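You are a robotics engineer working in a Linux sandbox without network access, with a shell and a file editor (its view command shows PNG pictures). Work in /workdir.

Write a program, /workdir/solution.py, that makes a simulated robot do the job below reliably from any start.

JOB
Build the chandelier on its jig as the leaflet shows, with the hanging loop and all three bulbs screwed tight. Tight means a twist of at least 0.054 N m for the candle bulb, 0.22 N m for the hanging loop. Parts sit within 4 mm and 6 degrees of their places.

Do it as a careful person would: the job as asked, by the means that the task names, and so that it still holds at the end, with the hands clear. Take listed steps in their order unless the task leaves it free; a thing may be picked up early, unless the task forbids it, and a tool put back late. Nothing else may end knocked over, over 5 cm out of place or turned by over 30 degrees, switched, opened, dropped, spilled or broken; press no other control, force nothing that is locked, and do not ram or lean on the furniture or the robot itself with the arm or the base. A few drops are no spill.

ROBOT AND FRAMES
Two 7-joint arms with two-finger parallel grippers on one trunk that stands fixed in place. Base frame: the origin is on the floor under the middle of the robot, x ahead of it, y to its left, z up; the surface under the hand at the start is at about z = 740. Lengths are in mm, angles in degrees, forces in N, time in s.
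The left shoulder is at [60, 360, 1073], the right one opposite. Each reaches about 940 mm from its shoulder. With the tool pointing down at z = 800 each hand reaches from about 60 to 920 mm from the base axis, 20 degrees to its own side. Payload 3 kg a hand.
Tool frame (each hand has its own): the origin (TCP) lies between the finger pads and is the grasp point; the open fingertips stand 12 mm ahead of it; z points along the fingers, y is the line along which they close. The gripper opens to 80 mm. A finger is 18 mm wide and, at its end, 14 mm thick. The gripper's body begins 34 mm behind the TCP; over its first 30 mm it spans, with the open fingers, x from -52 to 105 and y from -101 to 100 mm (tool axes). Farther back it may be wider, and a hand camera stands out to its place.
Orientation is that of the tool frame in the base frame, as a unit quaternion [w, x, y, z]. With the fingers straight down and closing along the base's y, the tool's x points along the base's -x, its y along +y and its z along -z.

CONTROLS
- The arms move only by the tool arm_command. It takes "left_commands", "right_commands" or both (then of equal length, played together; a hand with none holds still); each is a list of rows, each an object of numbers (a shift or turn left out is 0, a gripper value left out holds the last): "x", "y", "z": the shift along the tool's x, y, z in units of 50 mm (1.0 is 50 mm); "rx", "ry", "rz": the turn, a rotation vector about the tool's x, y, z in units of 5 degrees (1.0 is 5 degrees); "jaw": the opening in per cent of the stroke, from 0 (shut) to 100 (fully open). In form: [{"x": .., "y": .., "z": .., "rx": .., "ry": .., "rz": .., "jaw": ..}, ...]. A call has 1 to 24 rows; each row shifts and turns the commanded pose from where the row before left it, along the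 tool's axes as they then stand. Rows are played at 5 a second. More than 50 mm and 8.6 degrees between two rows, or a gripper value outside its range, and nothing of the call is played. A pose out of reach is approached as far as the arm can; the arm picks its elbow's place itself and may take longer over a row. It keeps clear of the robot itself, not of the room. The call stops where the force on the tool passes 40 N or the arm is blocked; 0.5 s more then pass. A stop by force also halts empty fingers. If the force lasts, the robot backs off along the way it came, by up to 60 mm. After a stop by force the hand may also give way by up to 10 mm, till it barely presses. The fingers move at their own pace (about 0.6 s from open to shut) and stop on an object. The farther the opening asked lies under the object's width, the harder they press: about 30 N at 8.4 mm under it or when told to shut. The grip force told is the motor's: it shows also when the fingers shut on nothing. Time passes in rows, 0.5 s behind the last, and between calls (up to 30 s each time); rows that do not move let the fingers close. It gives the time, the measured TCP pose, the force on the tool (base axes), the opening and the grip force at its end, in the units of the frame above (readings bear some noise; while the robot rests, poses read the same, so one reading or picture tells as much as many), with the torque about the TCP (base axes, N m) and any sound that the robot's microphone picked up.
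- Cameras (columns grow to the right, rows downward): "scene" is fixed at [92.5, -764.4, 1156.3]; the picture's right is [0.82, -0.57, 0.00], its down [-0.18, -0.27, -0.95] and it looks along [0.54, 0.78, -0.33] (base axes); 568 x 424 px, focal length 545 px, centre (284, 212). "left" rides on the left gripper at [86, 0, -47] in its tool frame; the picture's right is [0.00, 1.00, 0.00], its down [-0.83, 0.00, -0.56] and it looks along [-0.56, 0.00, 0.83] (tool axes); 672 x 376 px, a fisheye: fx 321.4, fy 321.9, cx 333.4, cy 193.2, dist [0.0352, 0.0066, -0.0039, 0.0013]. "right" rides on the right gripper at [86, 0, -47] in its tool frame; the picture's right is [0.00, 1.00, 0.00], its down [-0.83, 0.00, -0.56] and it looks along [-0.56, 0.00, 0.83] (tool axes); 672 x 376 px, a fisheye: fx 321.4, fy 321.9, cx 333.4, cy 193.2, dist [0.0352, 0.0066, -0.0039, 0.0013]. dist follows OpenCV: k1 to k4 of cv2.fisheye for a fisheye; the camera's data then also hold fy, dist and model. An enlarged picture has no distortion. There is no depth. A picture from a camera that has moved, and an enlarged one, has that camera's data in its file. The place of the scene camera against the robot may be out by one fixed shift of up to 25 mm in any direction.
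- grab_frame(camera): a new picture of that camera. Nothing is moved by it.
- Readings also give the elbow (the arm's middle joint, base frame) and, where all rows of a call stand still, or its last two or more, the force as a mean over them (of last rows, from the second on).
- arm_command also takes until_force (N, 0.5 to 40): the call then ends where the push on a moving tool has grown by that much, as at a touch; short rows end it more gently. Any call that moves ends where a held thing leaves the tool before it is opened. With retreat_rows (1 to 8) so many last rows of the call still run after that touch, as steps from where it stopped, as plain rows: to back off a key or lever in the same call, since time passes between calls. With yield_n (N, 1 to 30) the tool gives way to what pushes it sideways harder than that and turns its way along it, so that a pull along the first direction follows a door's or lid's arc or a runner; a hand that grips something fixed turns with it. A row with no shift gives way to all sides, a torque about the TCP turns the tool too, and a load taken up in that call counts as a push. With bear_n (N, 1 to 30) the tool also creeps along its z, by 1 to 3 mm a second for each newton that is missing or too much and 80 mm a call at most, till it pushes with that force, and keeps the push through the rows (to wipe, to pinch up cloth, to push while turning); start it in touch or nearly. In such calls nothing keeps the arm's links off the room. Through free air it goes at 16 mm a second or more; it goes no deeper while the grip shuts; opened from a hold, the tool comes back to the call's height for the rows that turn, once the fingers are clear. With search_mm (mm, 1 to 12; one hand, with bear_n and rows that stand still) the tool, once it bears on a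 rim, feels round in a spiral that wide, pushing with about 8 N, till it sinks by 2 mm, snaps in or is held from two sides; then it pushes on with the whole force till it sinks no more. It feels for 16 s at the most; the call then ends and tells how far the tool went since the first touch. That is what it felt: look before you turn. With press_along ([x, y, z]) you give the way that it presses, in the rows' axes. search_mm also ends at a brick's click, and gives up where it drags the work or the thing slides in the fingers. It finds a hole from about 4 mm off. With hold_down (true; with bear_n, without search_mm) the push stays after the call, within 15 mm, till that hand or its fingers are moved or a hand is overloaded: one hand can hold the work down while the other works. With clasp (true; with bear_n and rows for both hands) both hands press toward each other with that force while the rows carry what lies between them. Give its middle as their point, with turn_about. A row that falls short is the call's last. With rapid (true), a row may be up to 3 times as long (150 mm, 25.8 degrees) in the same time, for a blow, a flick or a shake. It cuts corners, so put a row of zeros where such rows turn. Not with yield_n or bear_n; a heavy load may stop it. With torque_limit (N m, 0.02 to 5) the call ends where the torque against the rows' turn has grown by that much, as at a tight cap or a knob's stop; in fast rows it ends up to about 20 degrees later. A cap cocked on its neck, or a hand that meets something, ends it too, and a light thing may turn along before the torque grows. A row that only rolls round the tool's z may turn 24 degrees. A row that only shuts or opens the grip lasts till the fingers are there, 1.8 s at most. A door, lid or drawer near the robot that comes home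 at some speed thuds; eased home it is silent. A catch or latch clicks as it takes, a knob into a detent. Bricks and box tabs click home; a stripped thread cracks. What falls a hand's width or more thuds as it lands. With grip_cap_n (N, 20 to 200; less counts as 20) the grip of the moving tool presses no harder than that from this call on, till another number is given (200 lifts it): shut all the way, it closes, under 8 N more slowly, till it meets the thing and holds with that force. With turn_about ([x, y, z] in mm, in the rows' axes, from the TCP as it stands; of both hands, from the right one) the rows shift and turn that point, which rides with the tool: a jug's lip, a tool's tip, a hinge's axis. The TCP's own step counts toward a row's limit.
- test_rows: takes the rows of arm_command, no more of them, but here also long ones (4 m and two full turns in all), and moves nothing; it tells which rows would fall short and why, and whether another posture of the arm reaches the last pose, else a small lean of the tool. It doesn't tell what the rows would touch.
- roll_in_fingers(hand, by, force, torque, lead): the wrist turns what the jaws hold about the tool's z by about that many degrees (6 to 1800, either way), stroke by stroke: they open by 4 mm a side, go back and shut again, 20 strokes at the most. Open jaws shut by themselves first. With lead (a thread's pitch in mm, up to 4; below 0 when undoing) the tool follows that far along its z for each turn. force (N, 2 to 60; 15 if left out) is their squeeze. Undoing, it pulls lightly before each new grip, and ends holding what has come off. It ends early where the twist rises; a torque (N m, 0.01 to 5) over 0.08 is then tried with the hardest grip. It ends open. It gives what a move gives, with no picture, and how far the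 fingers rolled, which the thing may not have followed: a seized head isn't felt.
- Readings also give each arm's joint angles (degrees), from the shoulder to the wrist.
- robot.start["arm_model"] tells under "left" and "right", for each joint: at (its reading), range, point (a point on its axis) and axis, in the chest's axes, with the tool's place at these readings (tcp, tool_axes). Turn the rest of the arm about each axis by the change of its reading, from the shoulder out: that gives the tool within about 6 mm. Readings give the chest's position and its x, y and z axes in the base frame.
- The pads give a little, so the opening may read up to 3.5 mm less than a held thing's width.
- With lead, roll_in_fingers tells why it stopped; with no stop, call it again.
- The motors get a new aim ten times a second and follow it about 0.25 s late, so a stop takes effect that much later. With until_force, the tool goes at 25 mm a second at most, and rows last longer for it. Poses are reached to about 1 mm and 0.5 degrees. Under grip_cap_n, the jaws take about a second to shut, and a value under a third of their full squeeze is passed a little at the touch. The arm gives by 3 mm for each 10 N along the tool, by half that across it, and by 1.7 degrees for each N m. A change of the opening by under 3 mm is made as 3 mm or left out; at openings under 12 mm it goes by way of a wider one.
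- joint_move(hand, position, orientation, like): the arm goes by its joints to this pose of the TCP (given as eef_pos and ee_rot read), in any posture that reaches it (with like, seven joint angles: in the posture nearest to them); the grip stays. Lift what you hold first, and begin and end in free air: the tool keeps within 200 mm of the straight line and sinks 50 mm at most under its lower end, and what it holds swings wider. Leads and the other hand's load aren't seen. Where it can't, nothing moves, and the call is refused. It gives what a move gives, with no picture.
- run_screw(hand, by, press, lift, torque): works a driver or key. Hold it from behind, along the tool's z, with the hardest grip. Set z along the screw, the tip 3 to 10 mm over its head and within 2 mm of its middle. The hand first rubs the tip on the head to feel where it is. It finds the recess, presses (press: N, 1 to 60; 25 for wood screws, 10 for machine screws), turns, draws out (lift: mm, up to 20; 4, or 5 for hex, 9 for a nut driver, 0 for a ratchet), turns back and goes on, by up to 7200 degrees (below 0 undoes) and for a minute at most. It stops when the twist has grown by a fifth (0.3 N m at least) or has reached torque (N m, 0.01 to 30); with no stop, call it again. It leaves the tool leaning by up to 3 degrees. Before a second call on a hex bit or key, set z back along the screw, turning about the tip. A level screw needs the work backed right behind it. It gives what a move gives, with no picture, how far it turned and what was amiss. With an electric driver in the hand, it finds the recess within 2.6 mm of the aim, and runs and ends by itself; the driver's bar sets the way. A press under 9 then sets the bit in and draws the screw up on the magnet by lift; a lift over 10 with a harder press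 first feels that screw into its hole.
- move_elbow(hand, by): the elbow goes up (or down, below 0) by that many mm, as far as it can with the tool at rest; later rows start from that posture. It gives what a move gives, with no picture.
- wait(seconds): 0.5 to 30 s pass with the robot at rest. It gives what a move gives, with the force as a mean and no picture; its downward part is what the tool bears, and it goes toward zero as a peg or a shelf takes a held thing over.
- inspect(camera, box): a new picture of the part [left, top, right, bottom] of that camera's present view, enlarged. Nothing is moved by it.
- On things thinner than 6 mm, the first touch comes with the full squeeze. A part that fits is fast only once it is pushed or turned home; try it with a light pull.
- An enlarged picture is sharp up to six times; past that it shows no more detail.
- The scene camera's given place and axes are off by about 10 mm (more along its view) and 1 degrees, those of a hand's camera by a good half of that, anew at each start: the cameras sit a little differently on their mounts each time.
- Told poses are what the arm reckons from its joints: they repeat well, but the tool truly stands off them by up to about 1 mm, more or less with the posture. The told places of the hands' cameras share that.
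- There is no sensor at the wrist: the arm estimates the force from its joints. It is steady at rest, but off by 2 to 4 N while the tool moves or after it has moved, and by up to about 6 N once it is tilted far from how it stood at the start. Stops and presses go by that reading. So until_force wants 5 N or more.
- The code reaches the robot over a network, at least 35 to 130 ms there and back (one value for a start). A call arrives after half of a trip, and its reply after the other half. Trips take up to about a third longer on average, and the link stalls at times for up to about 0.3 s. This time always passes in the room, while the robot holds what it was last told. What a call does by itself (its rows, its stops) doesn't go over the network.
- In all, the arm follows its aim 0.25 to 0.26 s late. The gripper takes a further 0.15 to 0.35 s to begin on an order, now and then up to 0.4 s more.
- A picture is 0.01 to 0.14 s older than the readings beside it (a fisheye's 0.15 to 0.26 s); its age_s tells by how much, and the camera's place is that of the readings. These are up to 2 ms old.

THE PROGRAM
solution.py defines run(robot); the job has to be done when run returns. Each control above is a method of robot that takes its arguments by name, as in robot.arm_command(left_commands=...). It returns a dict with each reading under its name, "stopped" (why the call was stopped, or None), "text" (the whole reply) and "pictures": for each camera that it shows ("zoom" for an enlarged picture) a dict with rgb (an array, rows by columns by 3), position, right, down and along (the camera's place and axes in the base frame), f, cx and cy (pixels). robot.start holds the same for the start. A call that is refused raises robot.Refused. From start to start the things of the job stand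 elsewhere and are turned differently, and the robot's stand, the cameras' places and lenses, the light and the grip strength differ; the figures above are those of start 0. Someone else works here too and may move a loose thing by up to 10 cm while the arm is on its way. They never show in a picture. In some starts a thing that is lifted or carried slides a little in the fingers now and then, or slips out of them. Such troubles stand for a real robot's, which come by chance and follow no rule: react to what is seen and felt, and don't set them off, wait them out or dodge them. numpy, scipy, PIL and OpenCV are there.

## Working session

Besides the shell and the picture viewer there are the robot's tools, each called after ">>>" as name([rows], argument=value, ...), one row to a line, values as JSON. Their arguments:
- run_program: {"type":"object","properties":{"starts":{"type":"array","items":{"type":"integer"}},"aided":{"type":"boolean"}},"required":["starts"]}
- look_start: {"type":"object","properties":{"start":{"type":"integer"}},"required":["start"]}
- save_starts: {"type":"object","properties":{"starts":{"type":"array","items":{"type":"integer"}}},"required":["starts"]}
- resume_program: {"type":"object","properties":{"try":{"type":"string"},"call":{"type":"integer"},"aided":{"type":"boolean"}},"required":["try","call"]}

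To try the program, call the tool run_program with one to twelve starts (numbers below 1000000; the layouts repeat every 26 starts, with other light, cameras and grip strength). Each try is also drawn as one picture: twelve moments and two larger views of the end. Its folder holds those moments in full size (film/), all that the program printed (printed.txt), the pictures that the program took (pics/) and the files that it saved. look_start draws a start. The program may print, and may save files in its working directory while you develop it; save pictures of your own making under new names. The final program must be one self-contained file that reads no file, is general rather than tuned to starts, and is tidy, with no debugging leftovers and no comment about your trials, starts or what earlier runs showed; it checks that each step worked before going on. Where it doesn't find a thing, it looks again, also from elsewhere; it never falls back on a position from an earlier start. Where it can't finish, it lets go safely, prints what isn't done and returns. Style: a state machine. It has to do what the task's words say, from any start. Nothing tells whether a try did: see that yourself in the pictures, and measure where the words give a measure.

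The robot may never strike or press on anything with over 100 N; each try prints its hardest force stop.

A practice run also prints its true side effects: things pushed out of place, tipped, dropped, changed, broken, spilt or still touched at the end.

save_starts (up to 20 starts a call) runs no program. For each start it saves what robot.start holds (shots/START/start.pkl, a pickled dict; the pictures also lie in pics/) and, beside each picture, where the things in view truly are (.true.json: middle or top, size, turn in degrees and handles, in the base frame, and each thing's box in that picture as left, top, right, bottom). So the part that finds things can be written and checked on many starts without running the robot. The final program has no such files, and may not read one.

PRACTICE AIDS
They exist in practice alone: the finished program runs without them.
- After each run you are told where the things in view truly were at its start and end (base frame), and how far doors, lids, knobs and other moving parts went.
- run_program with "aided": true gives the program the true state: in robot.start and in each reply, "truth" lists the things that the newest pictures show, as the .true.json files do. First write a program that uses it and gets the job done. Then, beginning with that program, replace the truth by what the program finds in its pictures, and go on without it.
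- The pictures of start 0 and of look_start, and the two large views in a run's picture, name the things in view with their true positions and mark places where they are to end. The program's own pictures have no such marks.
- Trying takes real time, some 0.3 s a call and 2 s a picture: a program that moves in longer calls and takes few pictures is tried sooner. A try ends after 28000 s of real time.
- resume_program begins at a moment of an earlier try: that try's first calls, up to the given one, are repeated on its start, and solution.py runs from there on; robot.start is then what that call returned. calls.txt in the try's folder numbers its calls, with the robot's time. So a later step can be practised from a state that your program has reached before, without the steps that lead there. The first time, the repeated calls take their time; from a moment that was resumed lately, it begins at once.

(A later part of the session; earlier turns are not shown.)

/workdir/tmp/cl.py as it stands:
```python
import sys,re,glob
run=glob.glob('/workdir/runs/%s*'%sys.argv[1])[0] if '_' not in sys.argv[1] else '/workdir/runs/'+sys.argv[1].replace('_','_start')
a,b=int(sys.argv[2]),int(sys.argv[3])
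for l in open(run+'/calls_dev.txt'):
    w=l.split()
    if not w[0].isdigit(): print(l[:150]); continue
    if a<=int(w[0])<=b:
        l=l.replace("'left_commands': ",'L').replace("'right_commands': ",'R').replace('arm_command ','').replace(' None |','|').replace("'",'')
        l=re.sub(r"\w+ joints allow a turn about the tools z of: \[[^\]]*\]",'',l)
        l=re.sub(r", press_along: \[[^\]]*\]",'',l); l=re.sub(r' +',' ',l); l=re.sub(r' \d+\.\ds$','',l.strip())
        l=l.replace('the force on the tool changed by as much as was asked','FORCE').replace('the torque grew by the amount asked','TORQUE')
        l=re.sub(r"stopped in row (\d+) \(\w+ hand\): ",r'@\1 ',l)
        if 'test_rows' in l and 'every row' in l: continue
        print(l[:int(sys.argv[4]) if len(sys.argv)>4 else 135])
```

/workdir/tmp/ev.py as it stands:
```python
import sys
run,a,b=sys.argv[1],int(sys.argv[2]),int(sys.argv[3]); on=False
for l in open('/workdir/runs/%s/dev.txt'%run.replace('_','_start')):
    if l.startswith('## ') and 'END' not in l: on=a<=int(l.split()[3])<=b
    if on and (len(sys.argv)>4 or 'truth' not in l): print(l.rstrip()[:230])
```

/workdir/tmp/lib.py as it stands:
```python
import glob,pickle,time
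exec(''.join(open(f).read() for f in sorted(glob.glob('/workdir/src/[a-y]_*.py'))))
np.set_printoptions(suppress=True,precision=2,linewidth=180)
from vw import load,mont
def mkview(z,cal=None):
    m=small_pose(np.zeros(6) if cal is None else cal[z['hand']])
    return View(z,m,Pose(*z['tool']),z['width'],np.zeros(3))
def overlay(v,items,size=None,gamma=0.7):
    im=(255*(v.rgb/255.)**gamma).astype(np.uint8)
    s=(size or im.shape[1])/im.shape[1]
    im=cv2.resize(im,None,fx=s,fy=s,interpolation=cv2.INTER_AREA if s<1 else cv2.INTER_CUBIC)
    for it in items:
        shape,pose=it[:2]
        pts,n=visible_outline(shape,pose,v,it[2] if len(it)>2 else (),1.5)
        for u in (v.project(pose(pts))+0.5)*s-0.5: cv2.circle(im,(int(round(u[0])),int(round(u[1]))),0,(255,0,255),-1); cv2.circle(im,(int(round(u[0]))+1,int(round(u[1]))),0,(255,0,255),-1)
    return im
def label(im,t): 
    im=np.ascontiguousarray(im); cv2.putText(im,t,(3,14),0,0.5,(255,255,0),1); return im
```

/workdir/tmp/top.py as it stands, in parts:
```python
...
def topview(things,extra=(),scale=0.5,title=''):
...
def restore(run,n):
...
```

```bash
cd /workdir/tmp && python3 ev.py 038_42 590 660 t | cut -c1-200; python3 cl.py 038_42 600 640 175
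```

```text
## put_aside call 595 t 882.6 loop
   fit shade [601] at [ 509.3 -344.3  768.6] d [-0.9 -0.8  1. ] r [-0.   0.2  0. ] score 0.71
   fit shade [601] at [ 510.1 -343.6  766.4] d [-0.1 -0.  -1.3] r [ 0.4 -0.2 -0. ] score 0.61
   fit shade [606] at [ 509.5 -344.   739.9] d [-0.1  0.2 -0.1] r [ 0.  0. -0.] score 0.69
   truth [([510.0, -344.0, 795.0], -109.0, 0), ([861.0, -244.0, 795.0], -36.0, 0), ([622.0, -510.0, 795.0], 135.0, 0)]
## plan call 606 t 897.4 loop
   PLAN shade [ 860.8 -243.5  739.5] right az 10 tilt 10 Hold(height=96, width=54) right [510.8 181.6 740. ] 12.4
## fetch call 606 t 897.4 loop
   fit shade [614] at [ 860.9 -244.3  739.4] d [ 0.  -0.7 -0.1] r [ 0.  0. -0.] score 0.68
   fit shade [620] at [ 858.7 -244.8  775.6] d [-2.3  0.1  0.5] r [0.2 1.9 0.1] score 0.43
   fit shade [620] at [ 859.6 -244.3  778.8] d [-1.4  0.7  3.6] r [0.6 1.4 0.2] score 0.46
   truth [([510.0, -344.0, 795.0], -109.0, 0), ([859.0, -240.0, 798.0], -36.0, 3), ([622.0, -510.0, 795.0], 135.0, 0)]
## put_aside call 620 t 917.0 loop
## recover call 622 t 918.2 loop TROUBLE: the right arm did not get through: stopped in row 1 (right hand): the held thing left the tool; the commanded pose is now the measured one
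## search call 623 t 919.4 loop
   fit cup [637, 631, 645, 651] at [ 785.5 -168.   740.4] d [ 0.   1.  -0.4] r [ 0.  0. -0.] score 0.72
   fit loop [631, 645, 637, 651] at [ 735.7 -289.6  755.4] d [-0.1  0.6 -1.3] r [ 0.3 -0.9  0.5] score 0.75
   fit bulb [645, 651, 631, 637] at [ 875.3 -356.6  759.4] d [-0.2  0.1 -0.4] r [ 0.8 -0.5  1.1] score 0.73
   fit shade [651, 637, 645, 631] at [ 860.1 -242.3  739.7] d [ 1.1 -1.3 -0.3] r [ 0. -0.  0.] score 0.64
   fit shade [651, 645, 637, 631] at [ 873.5 -261.7  740. ] d [-0.5  0.2  0. ] r [-0. -0. -0.] score 0.11
   fit shade [631, 637, 645, 651] at [ 833.  -249.2  740. ] d [ 1.  -2.3  0. ] r [-0. -0.  0.] score 0.11
   fit shade [637, 651, 631, 645] at [ 837.2 -254.3  766.6] d [-0.7  1.  -0.4] r [ 0.4 -0.4 -2.7] score 0.21
   fit shade [631, 637, 645, 651] at [ 775.1 -241.7  768.8] d [ 1.1 -0.7  1.8] r [ 0.   1.9 -0.7] score 0.18
   fit shade [651, 637, 645, 631] at [ 834.6 -246.   765.5] d [ 0.6 -2.  -1.5] r [ 0.  -1.5  1.1] score 0.17
## plan call 652 t 960.1 loop
   PLAN loop [ 735.7 -289.6  755.4] right az 175 tilt 0 Hold(height=24, width=51) right [512.8 205.4 756.8] 21.1
## fetch call 652 t 960.1 loop
   fit loop [659] at [ 736.  -290.1  756. ] d [ 0.3 -0.4  0.6] r [ 0.6 -0.9 -0.7] score 0.72
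   fit loop [666] at [ 735.6 -289.3  791.6] d [-0.2  0.2  0.3] r [ 2.   0.2 -0.4] score 0.79
   fit loop [666] at [ 735.7 -289.3  791.5] d [-0.1  0.2  0.2] r [ 2.3  0.4 -0.1] score 0.80
   truth []
600 891.0 {R6} p [ 511.2 -343.5 860. ] F [ 0.5 -0.7 -2.2] M [-0.15, -0.1, -0.08] w 52.9 31.2 None q [2, 7, 0, 146, 0, 27, -58] e [182, -355, 1376] |
601 inspect {camera: right, box: [218, 97, 472, 376]}
602 893.4 {R7, until_force: 12} p [ 511.7 -343.3 833.8] F [-0.5 0.2 1.2] M [-0.24, 0.03, -0.07] w 52.9 31.3 None q [2, 12, 0, 146, 0, 23, -58] e [205, -354, 1366] |
603 894.5 {R2, until_force: 5} p [ 511.2 -343.4 833.8] F [ 0.7 0.6 -0.4] M [-0.12, -0.11, -0.03] w 52.9 31.3 @2 FORCE; the commanded pose now lies on the rows line, as far alo
604 895.8 {R1} p [ 511.3 -343.3 833.8] F [ 0.6 0.7 -0.6] M [-0.13, -0.06, -0.01] w 71.8 0.0 None q [2, 12, 0, 146, 0, 23, -58] e [204, -354, 1366] |
605 897.4 {R5} p [ 511.7 -343.5 880.6] F [ 0.8 0.4 -2.1] M [-0.28, -0.05, -0.17] w 71.8 0.0 None q [2, 4, 0, 146, 0, 30, -58] e [165, -356, 1382] |
606 inspect {camera: right, box: [244, 70, 440, 326]}
607 900.1 {R1} p [ 511.4 -343.6 885.1] F [ 0.8 -0.7 -2.4] M [-0.16, -0.06, -0.22] w 71.8 0.0 None q [2, 3, 0, 146, 0, 31, -58] e [161, -356, 1383] |
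608 900.9 {R1} p [ 511.2 -343.6 884.8] F [ 0.8 -0.6 -2.4] M [-0.16, -0.07, -0.2] w 71.8 0.1 None q [2, 4, 0, 146, 0, 31, -58] e [161, -356, 1383] |
610 903.7 {R10} p [ 680.3 -294.6 888.7] F [-1. -0.4 -1.4] M [-0.2, -0.26, -0.07] w 71.8 0.0 None q [-2, 25, 8, 114, -6, 36, -113] e [268, -356, 1325] |
611 906.4 {R10} p [ 860.2 -242. 886.4] F [ 0.5 -0.3 -2.2] M [-0.21, -0.03, -0.05] w 71.8 0.1 None q [-3, 58, 19, 61, -19, 54, -174] e [370, -350, 1176] |
612 907.7 joint_move {hand: right, position: [860.2, -242.0, 886.4], orientation: [-0.008002236937879907, 0.9922773802971082, 0.08802460631667895, 0.08702432669944396], like: 
613 909.5 {R6} p [ 861.1 -243.1 880.5] F [ 0.7 -0.1 -1.2] M [-0.11, -0.13, -0.08] w 71.8 0.0 None q [8, 57, 0, 61, 0, 52, -182] e [366, -315, 1177] |
614 inspect {camera: right, box: [246, 107, 434, 342]}
615 910.7 {R1, until_force: 12} p [ 861.1 -244.2 876.5] F [ 0.2 -0.2 -1.1] M [-0.23, -0.15, 0.01] w 71.8 0.1 None q [8, 57, 0, 61, 0, 52, -182] e [367, -316, 1175] |
616 911.6 {R1, until_force: 12} p [ 861. -243.9 869.7] F [ 0. -0.6 -0.4] M [-0.08, -0.03, -0.06] w 71.8 0.1 None q [8, 58, 0, 62, 0, 51, -182] e [368, -316, 1173] |
617 913.8 {R8, until_force: 8} p [ 860.7 -245.2 834. ] F [-0.6 0.2 -1.3] M [-0.35, -0.05, -0.1] w 71.8 0.0 None q [8, 61, 0, 61, 0, 48, -182] e [373, -317, 1154] |
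618 915.7 {R1} p [ 860.8 -245. 834.4] F [-0.9 0.8 -1.3] M [-0.37, -0.06, 0.01] w 53.6 31.0 None q [8, 61, 0, 61, 0, 48, -182] e [373, -317, 1155] |
619 917.0 {R3} p [ 860.8 -245. 870.1] F [ 0.1 -0.3 -2.3] M [-0.25, -0.09, -0.06] w 54.8 0.0 None q [8, 57, 1, 62, 0, 51, -181] e [368, -318, 1174] |
620 inspect {camera: right, box: [217, 124, 467, 376]}
622 918.2 {R16} p [ 860.8 -245.2 877.8] F [ 0.6 -0.1 -2.2] M [-0.35, 0.14, -0.02] w 0.0 22.5 @1 the held thing left the tool; the commanded pose is now the measured one q [8, 
623 919.4 wait {seconds: 0.5} p [ 860.9 -245.2 878.3] F [ 0.7 -0.2 -2.1] M [-0.28, 0.09, -0.03] w 0.0 22.4 None q [8, 57, 1, 62, 0, 52, -181] e [367, -318, 1177] |
625 923.1 {R14} p [ 827. -247.3 924.7] F [ 0.2 -1.5 -1.5] M [-0.21, 0.03, -0.07] w 0.0 22.2 None q [17, 52, -15, 63, 14, 66, -92] e [351, -293, 1205] |
626 926.5 {R14} p [ 793.2 -249.9 968.3] F [ 0.3 0.2 -1.1] M [-0.28, -0.06, -0.15] w 0.0 22.9 None q [23, 50, -27, 60, 22, 81, -1] e [341, -279, 1218] |
627 927.8 joint_move {hand: right, position: [793.2, -249.9, 968.3], orientation: [-0.06200096102234383, 0.0, 0.9980154693596636, 0.011000170503964226], like: [15.903607993847
628 929.0 joint_move {hand: right, position: [793.2, -249.9, 968.3], orientation: [-0.06200096102234383, 0.0, 0.9980154693596636, 0.011000170503964226], like: [8.0125728288901
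629 930.9 {R6} p [ 793. -250.1 968.5] F [-0.9 -0.3 -0.7] M [-0.15, -0.13, -0.06] w 0.0 23.0 None q [8, 47, 0, 62, 2, 78, 7] e [344, -320, 1229] |
630 932.0 wait {seconds: 0.5} p [ 793. -250.1 968.5] F [-0.9 -0.4 -0.8] M [-0.14, -0.11, -0.06] w 0.0 23.1 None q [8, 47, 0, 62, 2, 78, 7] e [344, -320, 1229] |
631 grab_frame {camera: right}
633 935.6 {R13} p [ 817.2 -217.6 968.1] F [ 0.4 0.3 -0.7] M [-0.24, 0.14, -0.02] w 0.0 22.6 None q [11, 45, -5, 69, 21, 63, 68] e [337, -314, 1241] |
634 936.6 joint_move {hand: right, position: [817.2, -217.6, 968.1], orientation: [-0.05500401543969599, 0.5620410304928937, 0.8160595745234895, 0.12300897998332012], like: [7
635 938.4 {R6} p [ 817.2 -217.8 968. ] F [-0.7 0.6 0.1] M [-0.29, -0.04, 0.0] w 0.0 23.4 None q [9, 44, -2, 69, 18, 63, 69] e [337, -320, 1241] |
636 939.5 wait {seconds: 0.5} p [ 817.2 -217.8 968.1] F [-0.8 0.6 0.1] M [-0.28, -0.06, 0.0] w 0.0 22.6 None q [9, 44, -2, 69, 18, 63, 69] e [337, -320, 1241] |
637 grab_frame {camera: right}
639 942.1 {R8} p [ 817.5 -238.9 968.6] F [ 0. 0.5 -0.9] M [-0.26, -0.03, -0.08] w 0.0 22.8 None q [7, 44, 1, 68, 5, 64, 29] e [338, -323, 1241] |
640 944.1 {R7} p [ 817.2 -263.3 968.2] F [ 0.4 0.2 -2.2] M [-0.24, -0.09, -0.01] w 0.0 23.0 None q [5, 45, 5, 67, -10, 66, -18] e [340, -327, 1238] |
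```

```bash
cd /workdir/tmp && python3 ev.py 038_42 1375 1470 t | cut -c1-190; echo; python3 ev.py 038_23 470 560 t | cut -c1-220; echo; python3 ev.py 038_18 430 470 t | cut -c1-220
```

```text
## put_aside call 1392 t 2151.8 bulb
   fit bulb [1401] at [ 811.1 -550.8  788.1] d [-0.4 -0.2  0.4] r [-0.  -0.   0.1] score 0.15
   fit bulb [1401] at [ 811.3 -550.6  783.2] d [-0.1 -0.1 -4.4] r [-1.2 -0.   0.5] score 0.20
   fit bulb [1406] at [ 816.8 -557.3  760.2] d [ 5.3 -7.3  0.1] r [0.7 0.  0.2] score 0.07
## recover call 1406 t 2171.3 bulb TROUBLE: the bulb is not where it should be
## search call 1407 t 2172.7 bulb
   fit bulb [] at [ 597.7 -157.5  861.5] d [0. 0. 0.] r [0. 0. 0.] score 0.00
   fit bulb [] at [ 597.7 -157.5  865.5] d [0. 0. 0.] r [0. 0. 0.] score 0.00
   fit bulb [] at [ 597.7 -157.5  869.5] d [0. 0. 0.] r [0. 0. 0.] score 0.00
   fit bulb [] at [ 597.7 -157.5  873.5] d [0. 0. 0.] r [0. 0. 0.] score 0.00
   fit bulb [1437, 1420, 1414, 1428] at [ 872.7 -353.8  760.1] d [-1.2  0.9  0.1] r [ 1.1 -0.7  1.7] score 0.80
   fit bulb [1437, 1420, 1414, 1428] at [ 851.2 -409.4  760.2] d [ 1.1 -0.2  0.2] r [-0.1  0.1  1.5] score 0.22
   fit bulb [1437, 1420, 1414, 1428] at [ 853.2 -371.4  759.9] d [-2.7  1.3 -0.1] r [-0.1 -0.   2.7] score 0.16
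## plan call 1438 t 2215.0 bulb
   PLAN bulb [ 872.7 -353.8  760.1] right az -118 tilt 15 Hold(height=42, width=32) right [ 811.9 -550.3  760. ] 14.4
## fetch call 1438 t 2215.0 bulb
   fit bulb [1446] at [ 871.3 -356.8  763. ] d [-1.4 -3.   2.9] r [ 1.8 -0.9  0.1] score 0.80
   fit bulb [1452] at [ 870.5 -356.7  797.3] d [-0.1 -0.5  0.7] r [ 0.3  0.2 -1.3] score 0.85
   fit bulb [1452] at [ 870.5 -356.7  797.1] d [-0.1 -0.5  0.4] r [-0.1  0.1 -1.3] score 0.84
   truth [([857.0, -383.0, 792.0], 165.0, 98)]
## put_aside call 1452 t 2236.4 bulb
   fit bulb [1461] at [ 811.1 -550.3  786.8] d [-1.3 -0.5 -1. ] r [ 0.4 -0.1 -0. ] score 0.81
   fit bulb [1461] at [ 811.  -550.5  787.2] d [-1.4 -0.7 -0.6] r [-0.2 -0.4 -0.1] score 0.82
   fit bulb [1466] at [ 809.7 -548.7  762.3] d [-1.3  2.1  2.3] r [-2.5 -0.1 -0.6] score 0.81
   truth [([809.0, -520.0, 757.0], 17.0, 98)]
## plan call 1466 t 2256.1 bulb
   PLAN bulb [ 809.7 -548.7  762.3] right az -89 tilt 0 Hold(height=6, width=11) left seat 7.7
## fetch call 1466 t 2256.1 bulb
   fit bulb [1475] at [ 809.4 -553.5  763.7] d [-0.3 -4.8  1.4] r [-0.5 -0.   0.1] score 0.83
   fit bulb [1481] at [ 808.5 -554.   797.5] d [-0.8 -0.3 -0.5] r [ 0.6 -0.   0.3] score 0.52
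   fit bulb [1481] at [ 808.4 -552.3  796.5] d [-0.9  1.3 -1.5] r [-0.4 -0.2 -0.1] score 0.64
   truth [([809.0, -520.0, 791.0], 16.0, 97)]

## plan call 482 t 691.2 collar
   PLAN loop [449.5 142.3 756.4] left az 89 tilt 0 Hold(height=33, width=34) left [ 519.5 -281.8  756.8] 22.2
## fetch call 482 t 691.2 loop
   fit loop [495] at [449.1 142.8 755.9] d [-0.4  0.5 -0.5] r [ 0.4  0.7 -0.5] score 0.84
   fit loop [501] at [449.  142.3 791.2] d [ 0.3 -1.   0.5] r [ 0.1 -0.   0.2] score 0.36
   fit loop [501] at [449.  142.8 791.3] d [ 0.3 -0.5  0.6] r [0.7 0.  0.2] score 0.35
   truth []
## put_aside call 501 t 720.0 loop
## recover call 506 t 727.2 loop TROUBLE: the left arm did not get through: stopped in row 4 (left hand): the held thing left the tool; the commanded pose is now the measured one
## search call 507 t 728.3 loop
   fit loop [] at [610.3   0.2 940. ] d [0. 0. 0.] r [0. 0. 0.] score 0.00
   fit loop [] at [610.3   0.2 944. ] d [0. 0. 0.] r [0. 0. 0.] score 0.00
   fit loop [] at [610.3   0.2 948. ] d [0. 0. 0.] r [0. 0. 0.] score 0.00
   fit loop [] at [610.3   0.2 952. ] d [0. 0. 0.] r [0. 0. 0.] score 0.00
   fit bulb [528, 521, 536, 542] at [445.1 -59.7 760.2] d [-0.2  1.4  0.2] r [-0.1  1.1 -0.1] score 0.71
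   fit bulb [521, 528, 536, 542] at [ 438.9 -119.8  759.4] d [ 0.2  0.1 -0.2] r [ 0.5  0.  -1.3] score 0.71
   fit loop [542, 528, 536, 521] at [ 643.4 -122.8  755.5] d [ 0.9  0.5 -1.3] r [0.6 0.7 5. ] score 0.71
   fit loop [542, 528, 536, 521] at [667.9 -69.9 756.5] d [ 0.2  0.4 -0.2] r [-0.1  0.6  1. ] score 0.38
   fit loop [542, 528, 536, 521] at [ 676.4 -131.4  756.3] d [-0.3 -0.7 -0.5] r [ 0.2  1.3 -1.5] score 0.24
   fit loop [542, 528, 536, 521] at [ 648.6 -110.6  740.1] d [0.1 0.4 0.1] r [-0.  -0.   0.5] score 0.26
   fit loop [542, 528, 536, 521] at [639.6 -88.4 740. ] d [ 0.1 -1.4  0. ] r [0.  0.  0.3] score 0.27
   fit loop [542, 528, 536, 521] at [ 622.2 -114.   740. ] d [ 0.7 -0.  -0. ] r [-0.   0.  -1.3] score 0.21
## plan call 543 t 778.0 loop
## give_up call 543 t 778.0 loop TROUBLE: no hand can bring a loop to its place
## END 788.5 87.704558907

## plan call 431 t 623.9 column
   PLAN collar [ 533.  -377.1  739.9] right az -90 tilt 0 Hold(height=14, width=36) right seat 2.1
## fetch call 431 t 623.9 collar
   fit collar [438] at [ 532.4 -375.9  740.1] d [-0.6  1.2  0.2] r [-0. -0. -0.] score 0.81
   fit collar [444] at [ 532.4 -376.3  776.1] d [ 0.  -0.1  0.6] r [ 0.6 -0.  -0. ] score 0.72
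   fit collar [444] at [ 532.3 -376.3  776.2] d [-0.1 -0.1  0.7] r [ 1.1  0.2 -0. ] score 0.75
   truth [([532.0, -376.0, 787.0], -104.0, 0)]
## insert call 444 t 639.5 collar
## recover call 446 t 641.1 collar TROUBLE: the right arm did not get through: stopped in row 3 (right hand): the held thing left the tool; the commanded pose is now the measured one
## search call 447 t 642.2 collar
   fit collar [453] at [610.5 -50.1 917. ] d [0. 0. 0.] r [0. 0. 0.] score 0.00
   fit collar [453] at [610.5 -50.1 921. ] d [0. 0. 0.] r [0. 0. 0.] score 0.00
   fit collar [453] at [610.5 -50.1 925. ] d [0. 0. 0.] r [0. 0. 0.] score 0.00
   fit collar [453] at [610.5 -50.1 929. ] d [0. 0. 0.] r [0. 0. 0.] score 0.00
   fit collar [453] at [610.5 -50.1 933. ] d [0. 0. 0.] r [0. 0. 0.] score 0.00
   fit collar [453] at [610.5 -50.1 937. ] d [0. 0. 0.] r [0. 0. 0.] score 0.00
   fit collar [453] at [610.5 -50.1 941. ] d [0. 0. 0.] r [0. 0. 0.] score 0.00
   fit collar [453] at [610.5 -50.1 945. ] d [0. 0. 0.] r [0. 0. 0.] score 0.00
   fit collar [453] at [610.5 -50.1 949. ] d [0. 0. 0.] r [0. 0. 0.] score 0.00
   fit collar [453] at [610.5 -50.1 953. ] d [0. 0. 0.] r [0. 0. 0.] score 0.00
   fit bulb [458, 474, 453, 465] at [ 462.5 -300.4  760.2] d [ 0.1  0.5 -0.7] r [0.5 1.  0. ] score 0.78
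   fit shade [465, 474, 453, 458] at [ 618.3 -498.7  739.6] d [ 0.7 -0.6 -0.4] r [-0. -0.  0.] score 0.69
   fit shade [465, 453, 458, 474] at [ 442.8 -473.7  739.3] d [-0.9 -0.4 -0.2] r [-0. -0.  0.] score 0.66
   fit collar [474, 458, 465, 453] at [ 545.1 -374.1  739.9] d [-1.5 -0.5 -0.1] r [-0. -0.  0.] score 0.64
   fit collar [474, 458, 465, 453] at [ 534.5 -364.6  757.9] d [ 0.1  1.3 -0.1] r [0.6 0.6 1.1] score 0.40
```

```bash
cd /workdir/tmp && python3 ev.py 038_42 1360 1391 t | cut -c1-190;  python3 cl.py 038_42 1384 1406 150; python3 cl.py 038_23 498 507 170;  python3 cl.py 038_18 441 447 170; grep -l "left the tool" /workdir/runs/*/calls_dev.txt
```

```text
## plan call 1374 t 2125.2 bulb
   PLAN bulb [ 875.3 -356.6  759.4] right az -118 tilt 15 Hold(height=42, width=32) right [ 811.9 -550.3  760. ] 14.7
## fetch call 1374 t 2125.2 bulb
   fit bulb [1386] at [ 873.6 -358.2  762.6] d [-1.7 -1.5  3.3] r [ 1.7 -0.8  0.6] score 0.80
   fit bulb [1392] at [ 871.9 -357.8  797.9] d [-0.3 -0.5 -0.1] r [ 0.  -0.1  0.3] score 0.19
   fit bulb [1392] at [ 872.3 -357.6  798.1] d [ 0.  -0.3  0.2] r [ 0.4 -0.3  0.6] score 0.22
   truth [([858.0, -383.0, 757.0], 163.0, 98)]
1384 2143.4 joint_move {hand: right, position: [856.5, -391.4, 887.6], orientation: [0.11301554070534396, -0.5100701394665965, 0.8501168991109943, 0.0
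1385 2145.3 {R6} p [ 855.9 -393.8 802.1] F [0.7 0.4 0. ] M [-0.29, 0.02, 0.06] w 50.3 0.0 None q [-6, 64, 2, 59, 15, 52, -76] e [379, -390, 1136] |
1386 inspect {camera: right, box: [265, 120, 417, 309]}
1387 2146.3 {R1, until_force: 12} p [ 854.2 -394.8 798.1] F [-0.5 -0.1 0.1] M [-0.09, -0.13, 0.28] w 50.3 0.0 None q [-6, 65, 2, 58, 15, 52, -76] e [3
1388 2147.2 {R1, until_force: 12} p [ 854.8 -395. 792. ] F [ 0.1 -0.3 0.3] M [-0.21, -0.08, 0.27] w 50.3 0.1 None q [-6, 66, 2, 58, 15, 52, -76] e [38
1389 2149.5 {R8, until_force: 8} p [ 853.7 -394.9 754.1] F [-0.4 -0.2 1. ] M [-0.17, -0.02, 0.21] w 50.3 0.1 None q [-6, 70, 2, 56, 15, 50, -77] e [38
1390 2150.5 {R1} p [ 853.4 -394.6 754.1] F [-0.4 1.2 0.4] M [-0.27, -0.08, 0.13] w 35.5 0.3 @1 the force on the tool passed its limit at 40 N (the rea
1391 2151.8 {R3} p [ 852.9 -394.2 789.4] F [-0.1 0.1 -1.1] M [-0.03, -0.12, 0.08] w 35.5 0.0 None q [-6, 65, 2, 59, 15, 51, -77] e [380, -392, 1131] |
1392 inspect {camera: right, box: [253, 238, 430, 376]}
1394 2154.9 {R10} p [ 839.9 -429.1 889.4] F [ 1.3 -0.2 -1.6] M [-0.2, -0.12, 0.07] w 35.5 0.0 None q [-1, 54, -9, 65, 16, 59, -29] e [362, -377, 1195]
1395 2157.1 {R8} p [ 821.5 -474.9 888.6] F [ 0.8 -0.3 -1.7] M [-0.11, -0.09, 0.23] w 35.5 0.0 None q [9, 54, -26, 68, 19, 60, 30] e [362, -349, 1197] 
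1396 2158.3 joint_move {hand: right, position: [821.5, -474.9, 888.6], orientation: [0.03099772175117386, 0.391971191176134, 0.9189324609460896, -0.03
1397 2159.5 joint_move {hand: right, position: [821.5, -474.9, 888.6], orientation: [0.03099772175117386, 0.391971191176134, 0.9189324609460896, -0.03
1398 2161.6 {R7} p [ 810.4 -508. 887.7] F [ 0.8 -0.4 -1.6] M [-0.1, -0.13, 0.17] w 35.5 0.0 None q [0, 51, -13, 70, -1, 58, 81] e [357, -380, 1208] | 
1399 2162.7 joint_move {hand: right, position: [810.4, -508.0, 887.7], orientation: [0.0700092068160843, 0.6960915420570666, 0.7110935149462274, -0.07
1400 2164.6 {R6} p [ 810.4 -508.5 781.8] F [ 0.6 -2. -0.5] M [0.02, -0.07, -0.07] w 35.5 0.0 None q [-8, 61, -1, 67, -13, 51, 88] e [373, -408, 1154] 
1401 inspect {camera: right, box: [253, 238, 430, 376]}
1402 2166.8 {R7, until_force: 12} p [ 810.8 -507.9 755.4] F [ 1.2 -0.4 -1.9] M [-0.26, -0.1, -0.01] w 35.5 0.0 None q [-8, 64, -1, 65, -13, 50, 88] e 
1403 2167.9 {R2, until_force: 5} p [ 810.5 -508. 753.9] F [-0.7 -0.6 1.8] M [-0.19, -0.09, 0.08] w 35.1 0.1 None q [-8, 64, -1, 65, -13, 50, 88] e [37
1404 2169.5 {R1} p [ 810.5 -508. 753.9] F [ 1. -0.5 -1.8] M [-0.26, -0.07, 0.01] w 50.3 0.1 None q [-8, 64, -1, 65, -13, 50, 88] e [377, -409, 1135] |
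1405 2171.3 {R6} p [ 810.3 -508.3 803.3] F [ 0.7 -2. -3.1] M [-0.18, -0.16, 0.1] w 50.3 0.0 None q [-8, 58, -1, 68, -13, 52, 88] e [369, -407, 1168] |
1406 inspect {camera: right, box: [265, 127, 415, 314]}
498 717.1 {L8, until_force: 8} p [457.4 174.1 753.4] F [ 0.9 1.5 -0.1] M [-0.26, 0.11, 0.05] w 52.5 0.0 None q [17, 25, 5, 146, -16, 10, -55] e [257, 293, 1325] |
499 718.8 {L1} p [457.2 174.1 752.9] F [0.8 1.9 0. ] M [-0.29, -0.01, 0.14] w 30.1 33.2 None q [17, 25, 5, 146, -16, 9, -54] e [257, 293, 1325] |
500 720.0 {L3} p [457.2 174.6 787.7] F [ 0. 0.7 -1.1] M [-0.23, 0.0, 0.08] w 29.9 32.9 None q [14, 19, 9, 148, -13, 14, -57] e [230, 306, 1347] |
501 inspect {camera: left, box: [226, 230, 411, 376]}
503 723.6 {L12} p [483.8 -44.5 920.3] F [0.1 0.1 1. ] M [-0.19, -0.03, 0.05] w 29.9 33.0 None q [24, 19, 20, 119, -10, 44, -25] e [208, 263, 1347] |
504 724.7 joint_move {hand: left, position: [483.8, -44.5, 920.3], orientation: [0.001000574995549887, 0.6163541972587302, 0.7874525214977608, 0.0050028749777494335], lik
505 725.7 joint_move {hand: left, position: [483.8, -44.5, 920.3], orientation: [0.001000574995549887, 0.6163541972587302, 0.7874525214977608, 0.0050028749777494335], lik
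506 727.2 {L9} p [ 498.5 -146.1 895. ] F [-1.4 0.8 1.5] M [-0.23, -0.17, 0.24] w 0.0 23.7 @4 the held thing left the tool; the commanded pose is now the measured one q [4
507 728.3 wait {seconds: 0.5} p [ 400. -470.1 1079.6] F [-0.7 -1.9 -2.2] M [0.21, -0.2, 0.18] w 53.8 0.0 None q [-18, -35, 0, 150, 0, 64, -18] e [-46, -325, 1380] |
441 636.7 {R7, until_force: 8} p [ 532.6 -375.6 752.9] F [ 0.8 0. -0.7] M [-0.08, 0.09, 0.21] w 53.6 0.0 None q [-2, 27, 0, 140, 0, 13, -92] e [279, -367, 1316] |
442 638.4 {R1} p [ 532.6 -375.5 752.9] F [-0.6 -0.5 -1.1] M [0.01, -0.04, 0.19] w 34.4 21.4 None q [-2, 27, 0, 140, 0, 14, -92] e [279, -367, 1316] |
443 639.5 {R3} p [ 532.4 -375.8 788.3] F [ 0.2 -0.6 -4.3] M [0.03, 0.0, 0.14] w 34.4 21.4 None q [-2, 21, 0, 141, 0, 18, -92] e [252, -367, 1337] |
444 inspect {camera: right, box: [235, 262, 445, 376]}
446 641.1 {R10} p [ 532.2 -376.4 880.7] F [ 2.1 0.4 -2.7] M [-0.13, 0.24, 0.13] w 0.0 2.9 @3 the held thing left the tool; the commanded pose is now the measured one q [-
447 642.2 wait {seconds: 0.5} p [ 532.1 -376.3 880.8] F [ 2.8 -0.3 -1. ] M [-0.07, 0.26, 0.16] w 0.0 16.3 None q [-3, 7, 1, 143, 1, 30, -92] e [179, -365, 1377] |
/workdir/runs/012_start0/calls_dev.txt
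/workdir/runs/038_start18/calls_dev.txt
/workdir/runs/038_start23/calls_dev.txt
/workdir/runs/038_start42/calls_dev.txt
```

```bash
cd /workdir/tmp && python3 show.py 038_start42 3 400 1386 1392 1401 && python3 - <<'E'
from top import *
s=restore('038_23',543)
cv2.imwrite('b.png',topview(s.things,[],1.0)[100:700,300:1100,::-1])
E
```

```text
(no output)
```

View /workdir/tmp/a.png

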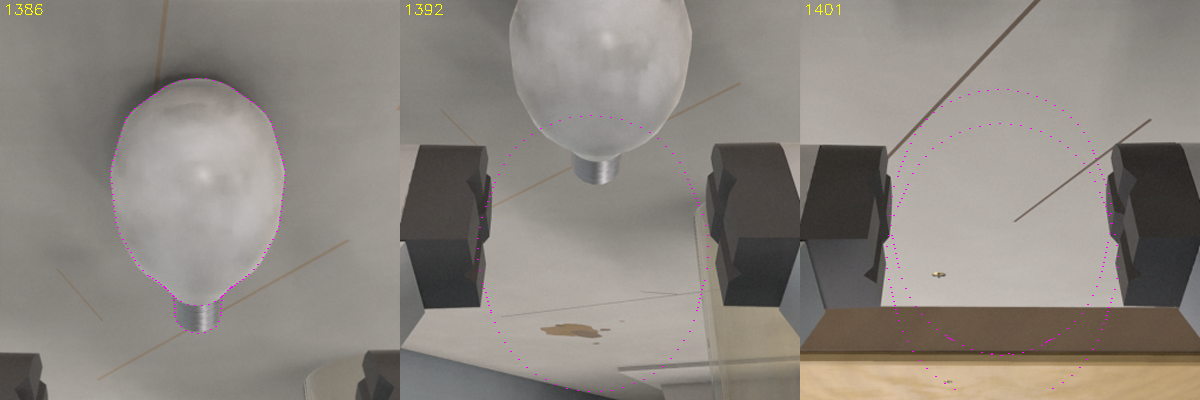

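View /workdir/tmp/b.png

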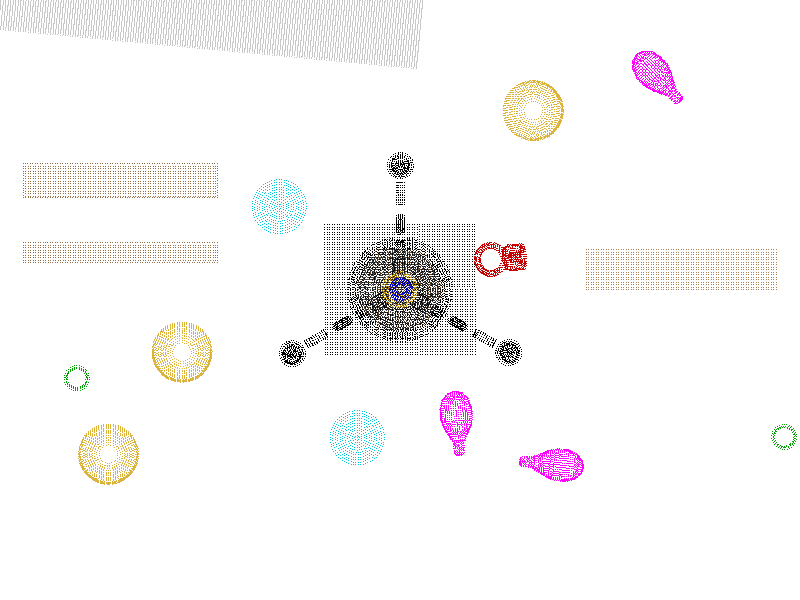

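```bash
cd /workdir/tmp && grep "^1390 " /workdir/runs/038_start42/calls_dev.txt | cut -c1-700; grep -c "passed its limit" /workdir/runs/03[5-8]*/calls_dev.txt; grep -h "passed its limit" /workdir/runs/03[5-8]*/calls_dev.txt | cut -c1-200
```

```text
1390 2150.5 arm_command {'right_commands': 1} p [ 853.4 -394.6  754.1] F [-0.4  1.2  0.4] M [-0.27, -0.08, 0.13] w 35.5 0.3 stopped in row 1 (right hand): the force on the tool passed its limit at 40 N (the readings are from after the stop); the commanded pose is now the measured one q [-6, 70, 2, 55, 15, 50, -77] e [384, -392, 1104] | right joints allow a turn about the tool's z of: [200.0, -150.0] stops so far: 1, the hardest at 40 N stopped in row 1 (right hand): the force on the tool passed its limit at 40 N (the readings are from after the stop); the commanded pose is now the measured one 0.5s
/workdir/runs/035_start2/calls_dev.txt:0
/workdir/runs/036_start14/calls_dev.txt:0
/workdir/runs/037_start14/calls_dev.txt:0
/workdir/runs/038_start18/calls_dev.txt:0
/workdir/runs/038_start19/calls_dev.txt:0
/workdir/runs/038_start23/calls_dev.txt:0
/workdir/runs/038_start28/calls_dev.txt:0
/workdir/runs/038_start36/calls_dev.txt:0
/workdir/runs/038_start42/calls_dev.txt:1
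1390 2150.5 arm_command {'right_commands': 1} p [ 853.4 -394.6  754.1] F [-0.4  1.2  0.4] M [-0.27, -0.08, 0.13] w 35.5 0.3 stopped in row 1 (right hand): the force on the tool passed its limit at 40 
```

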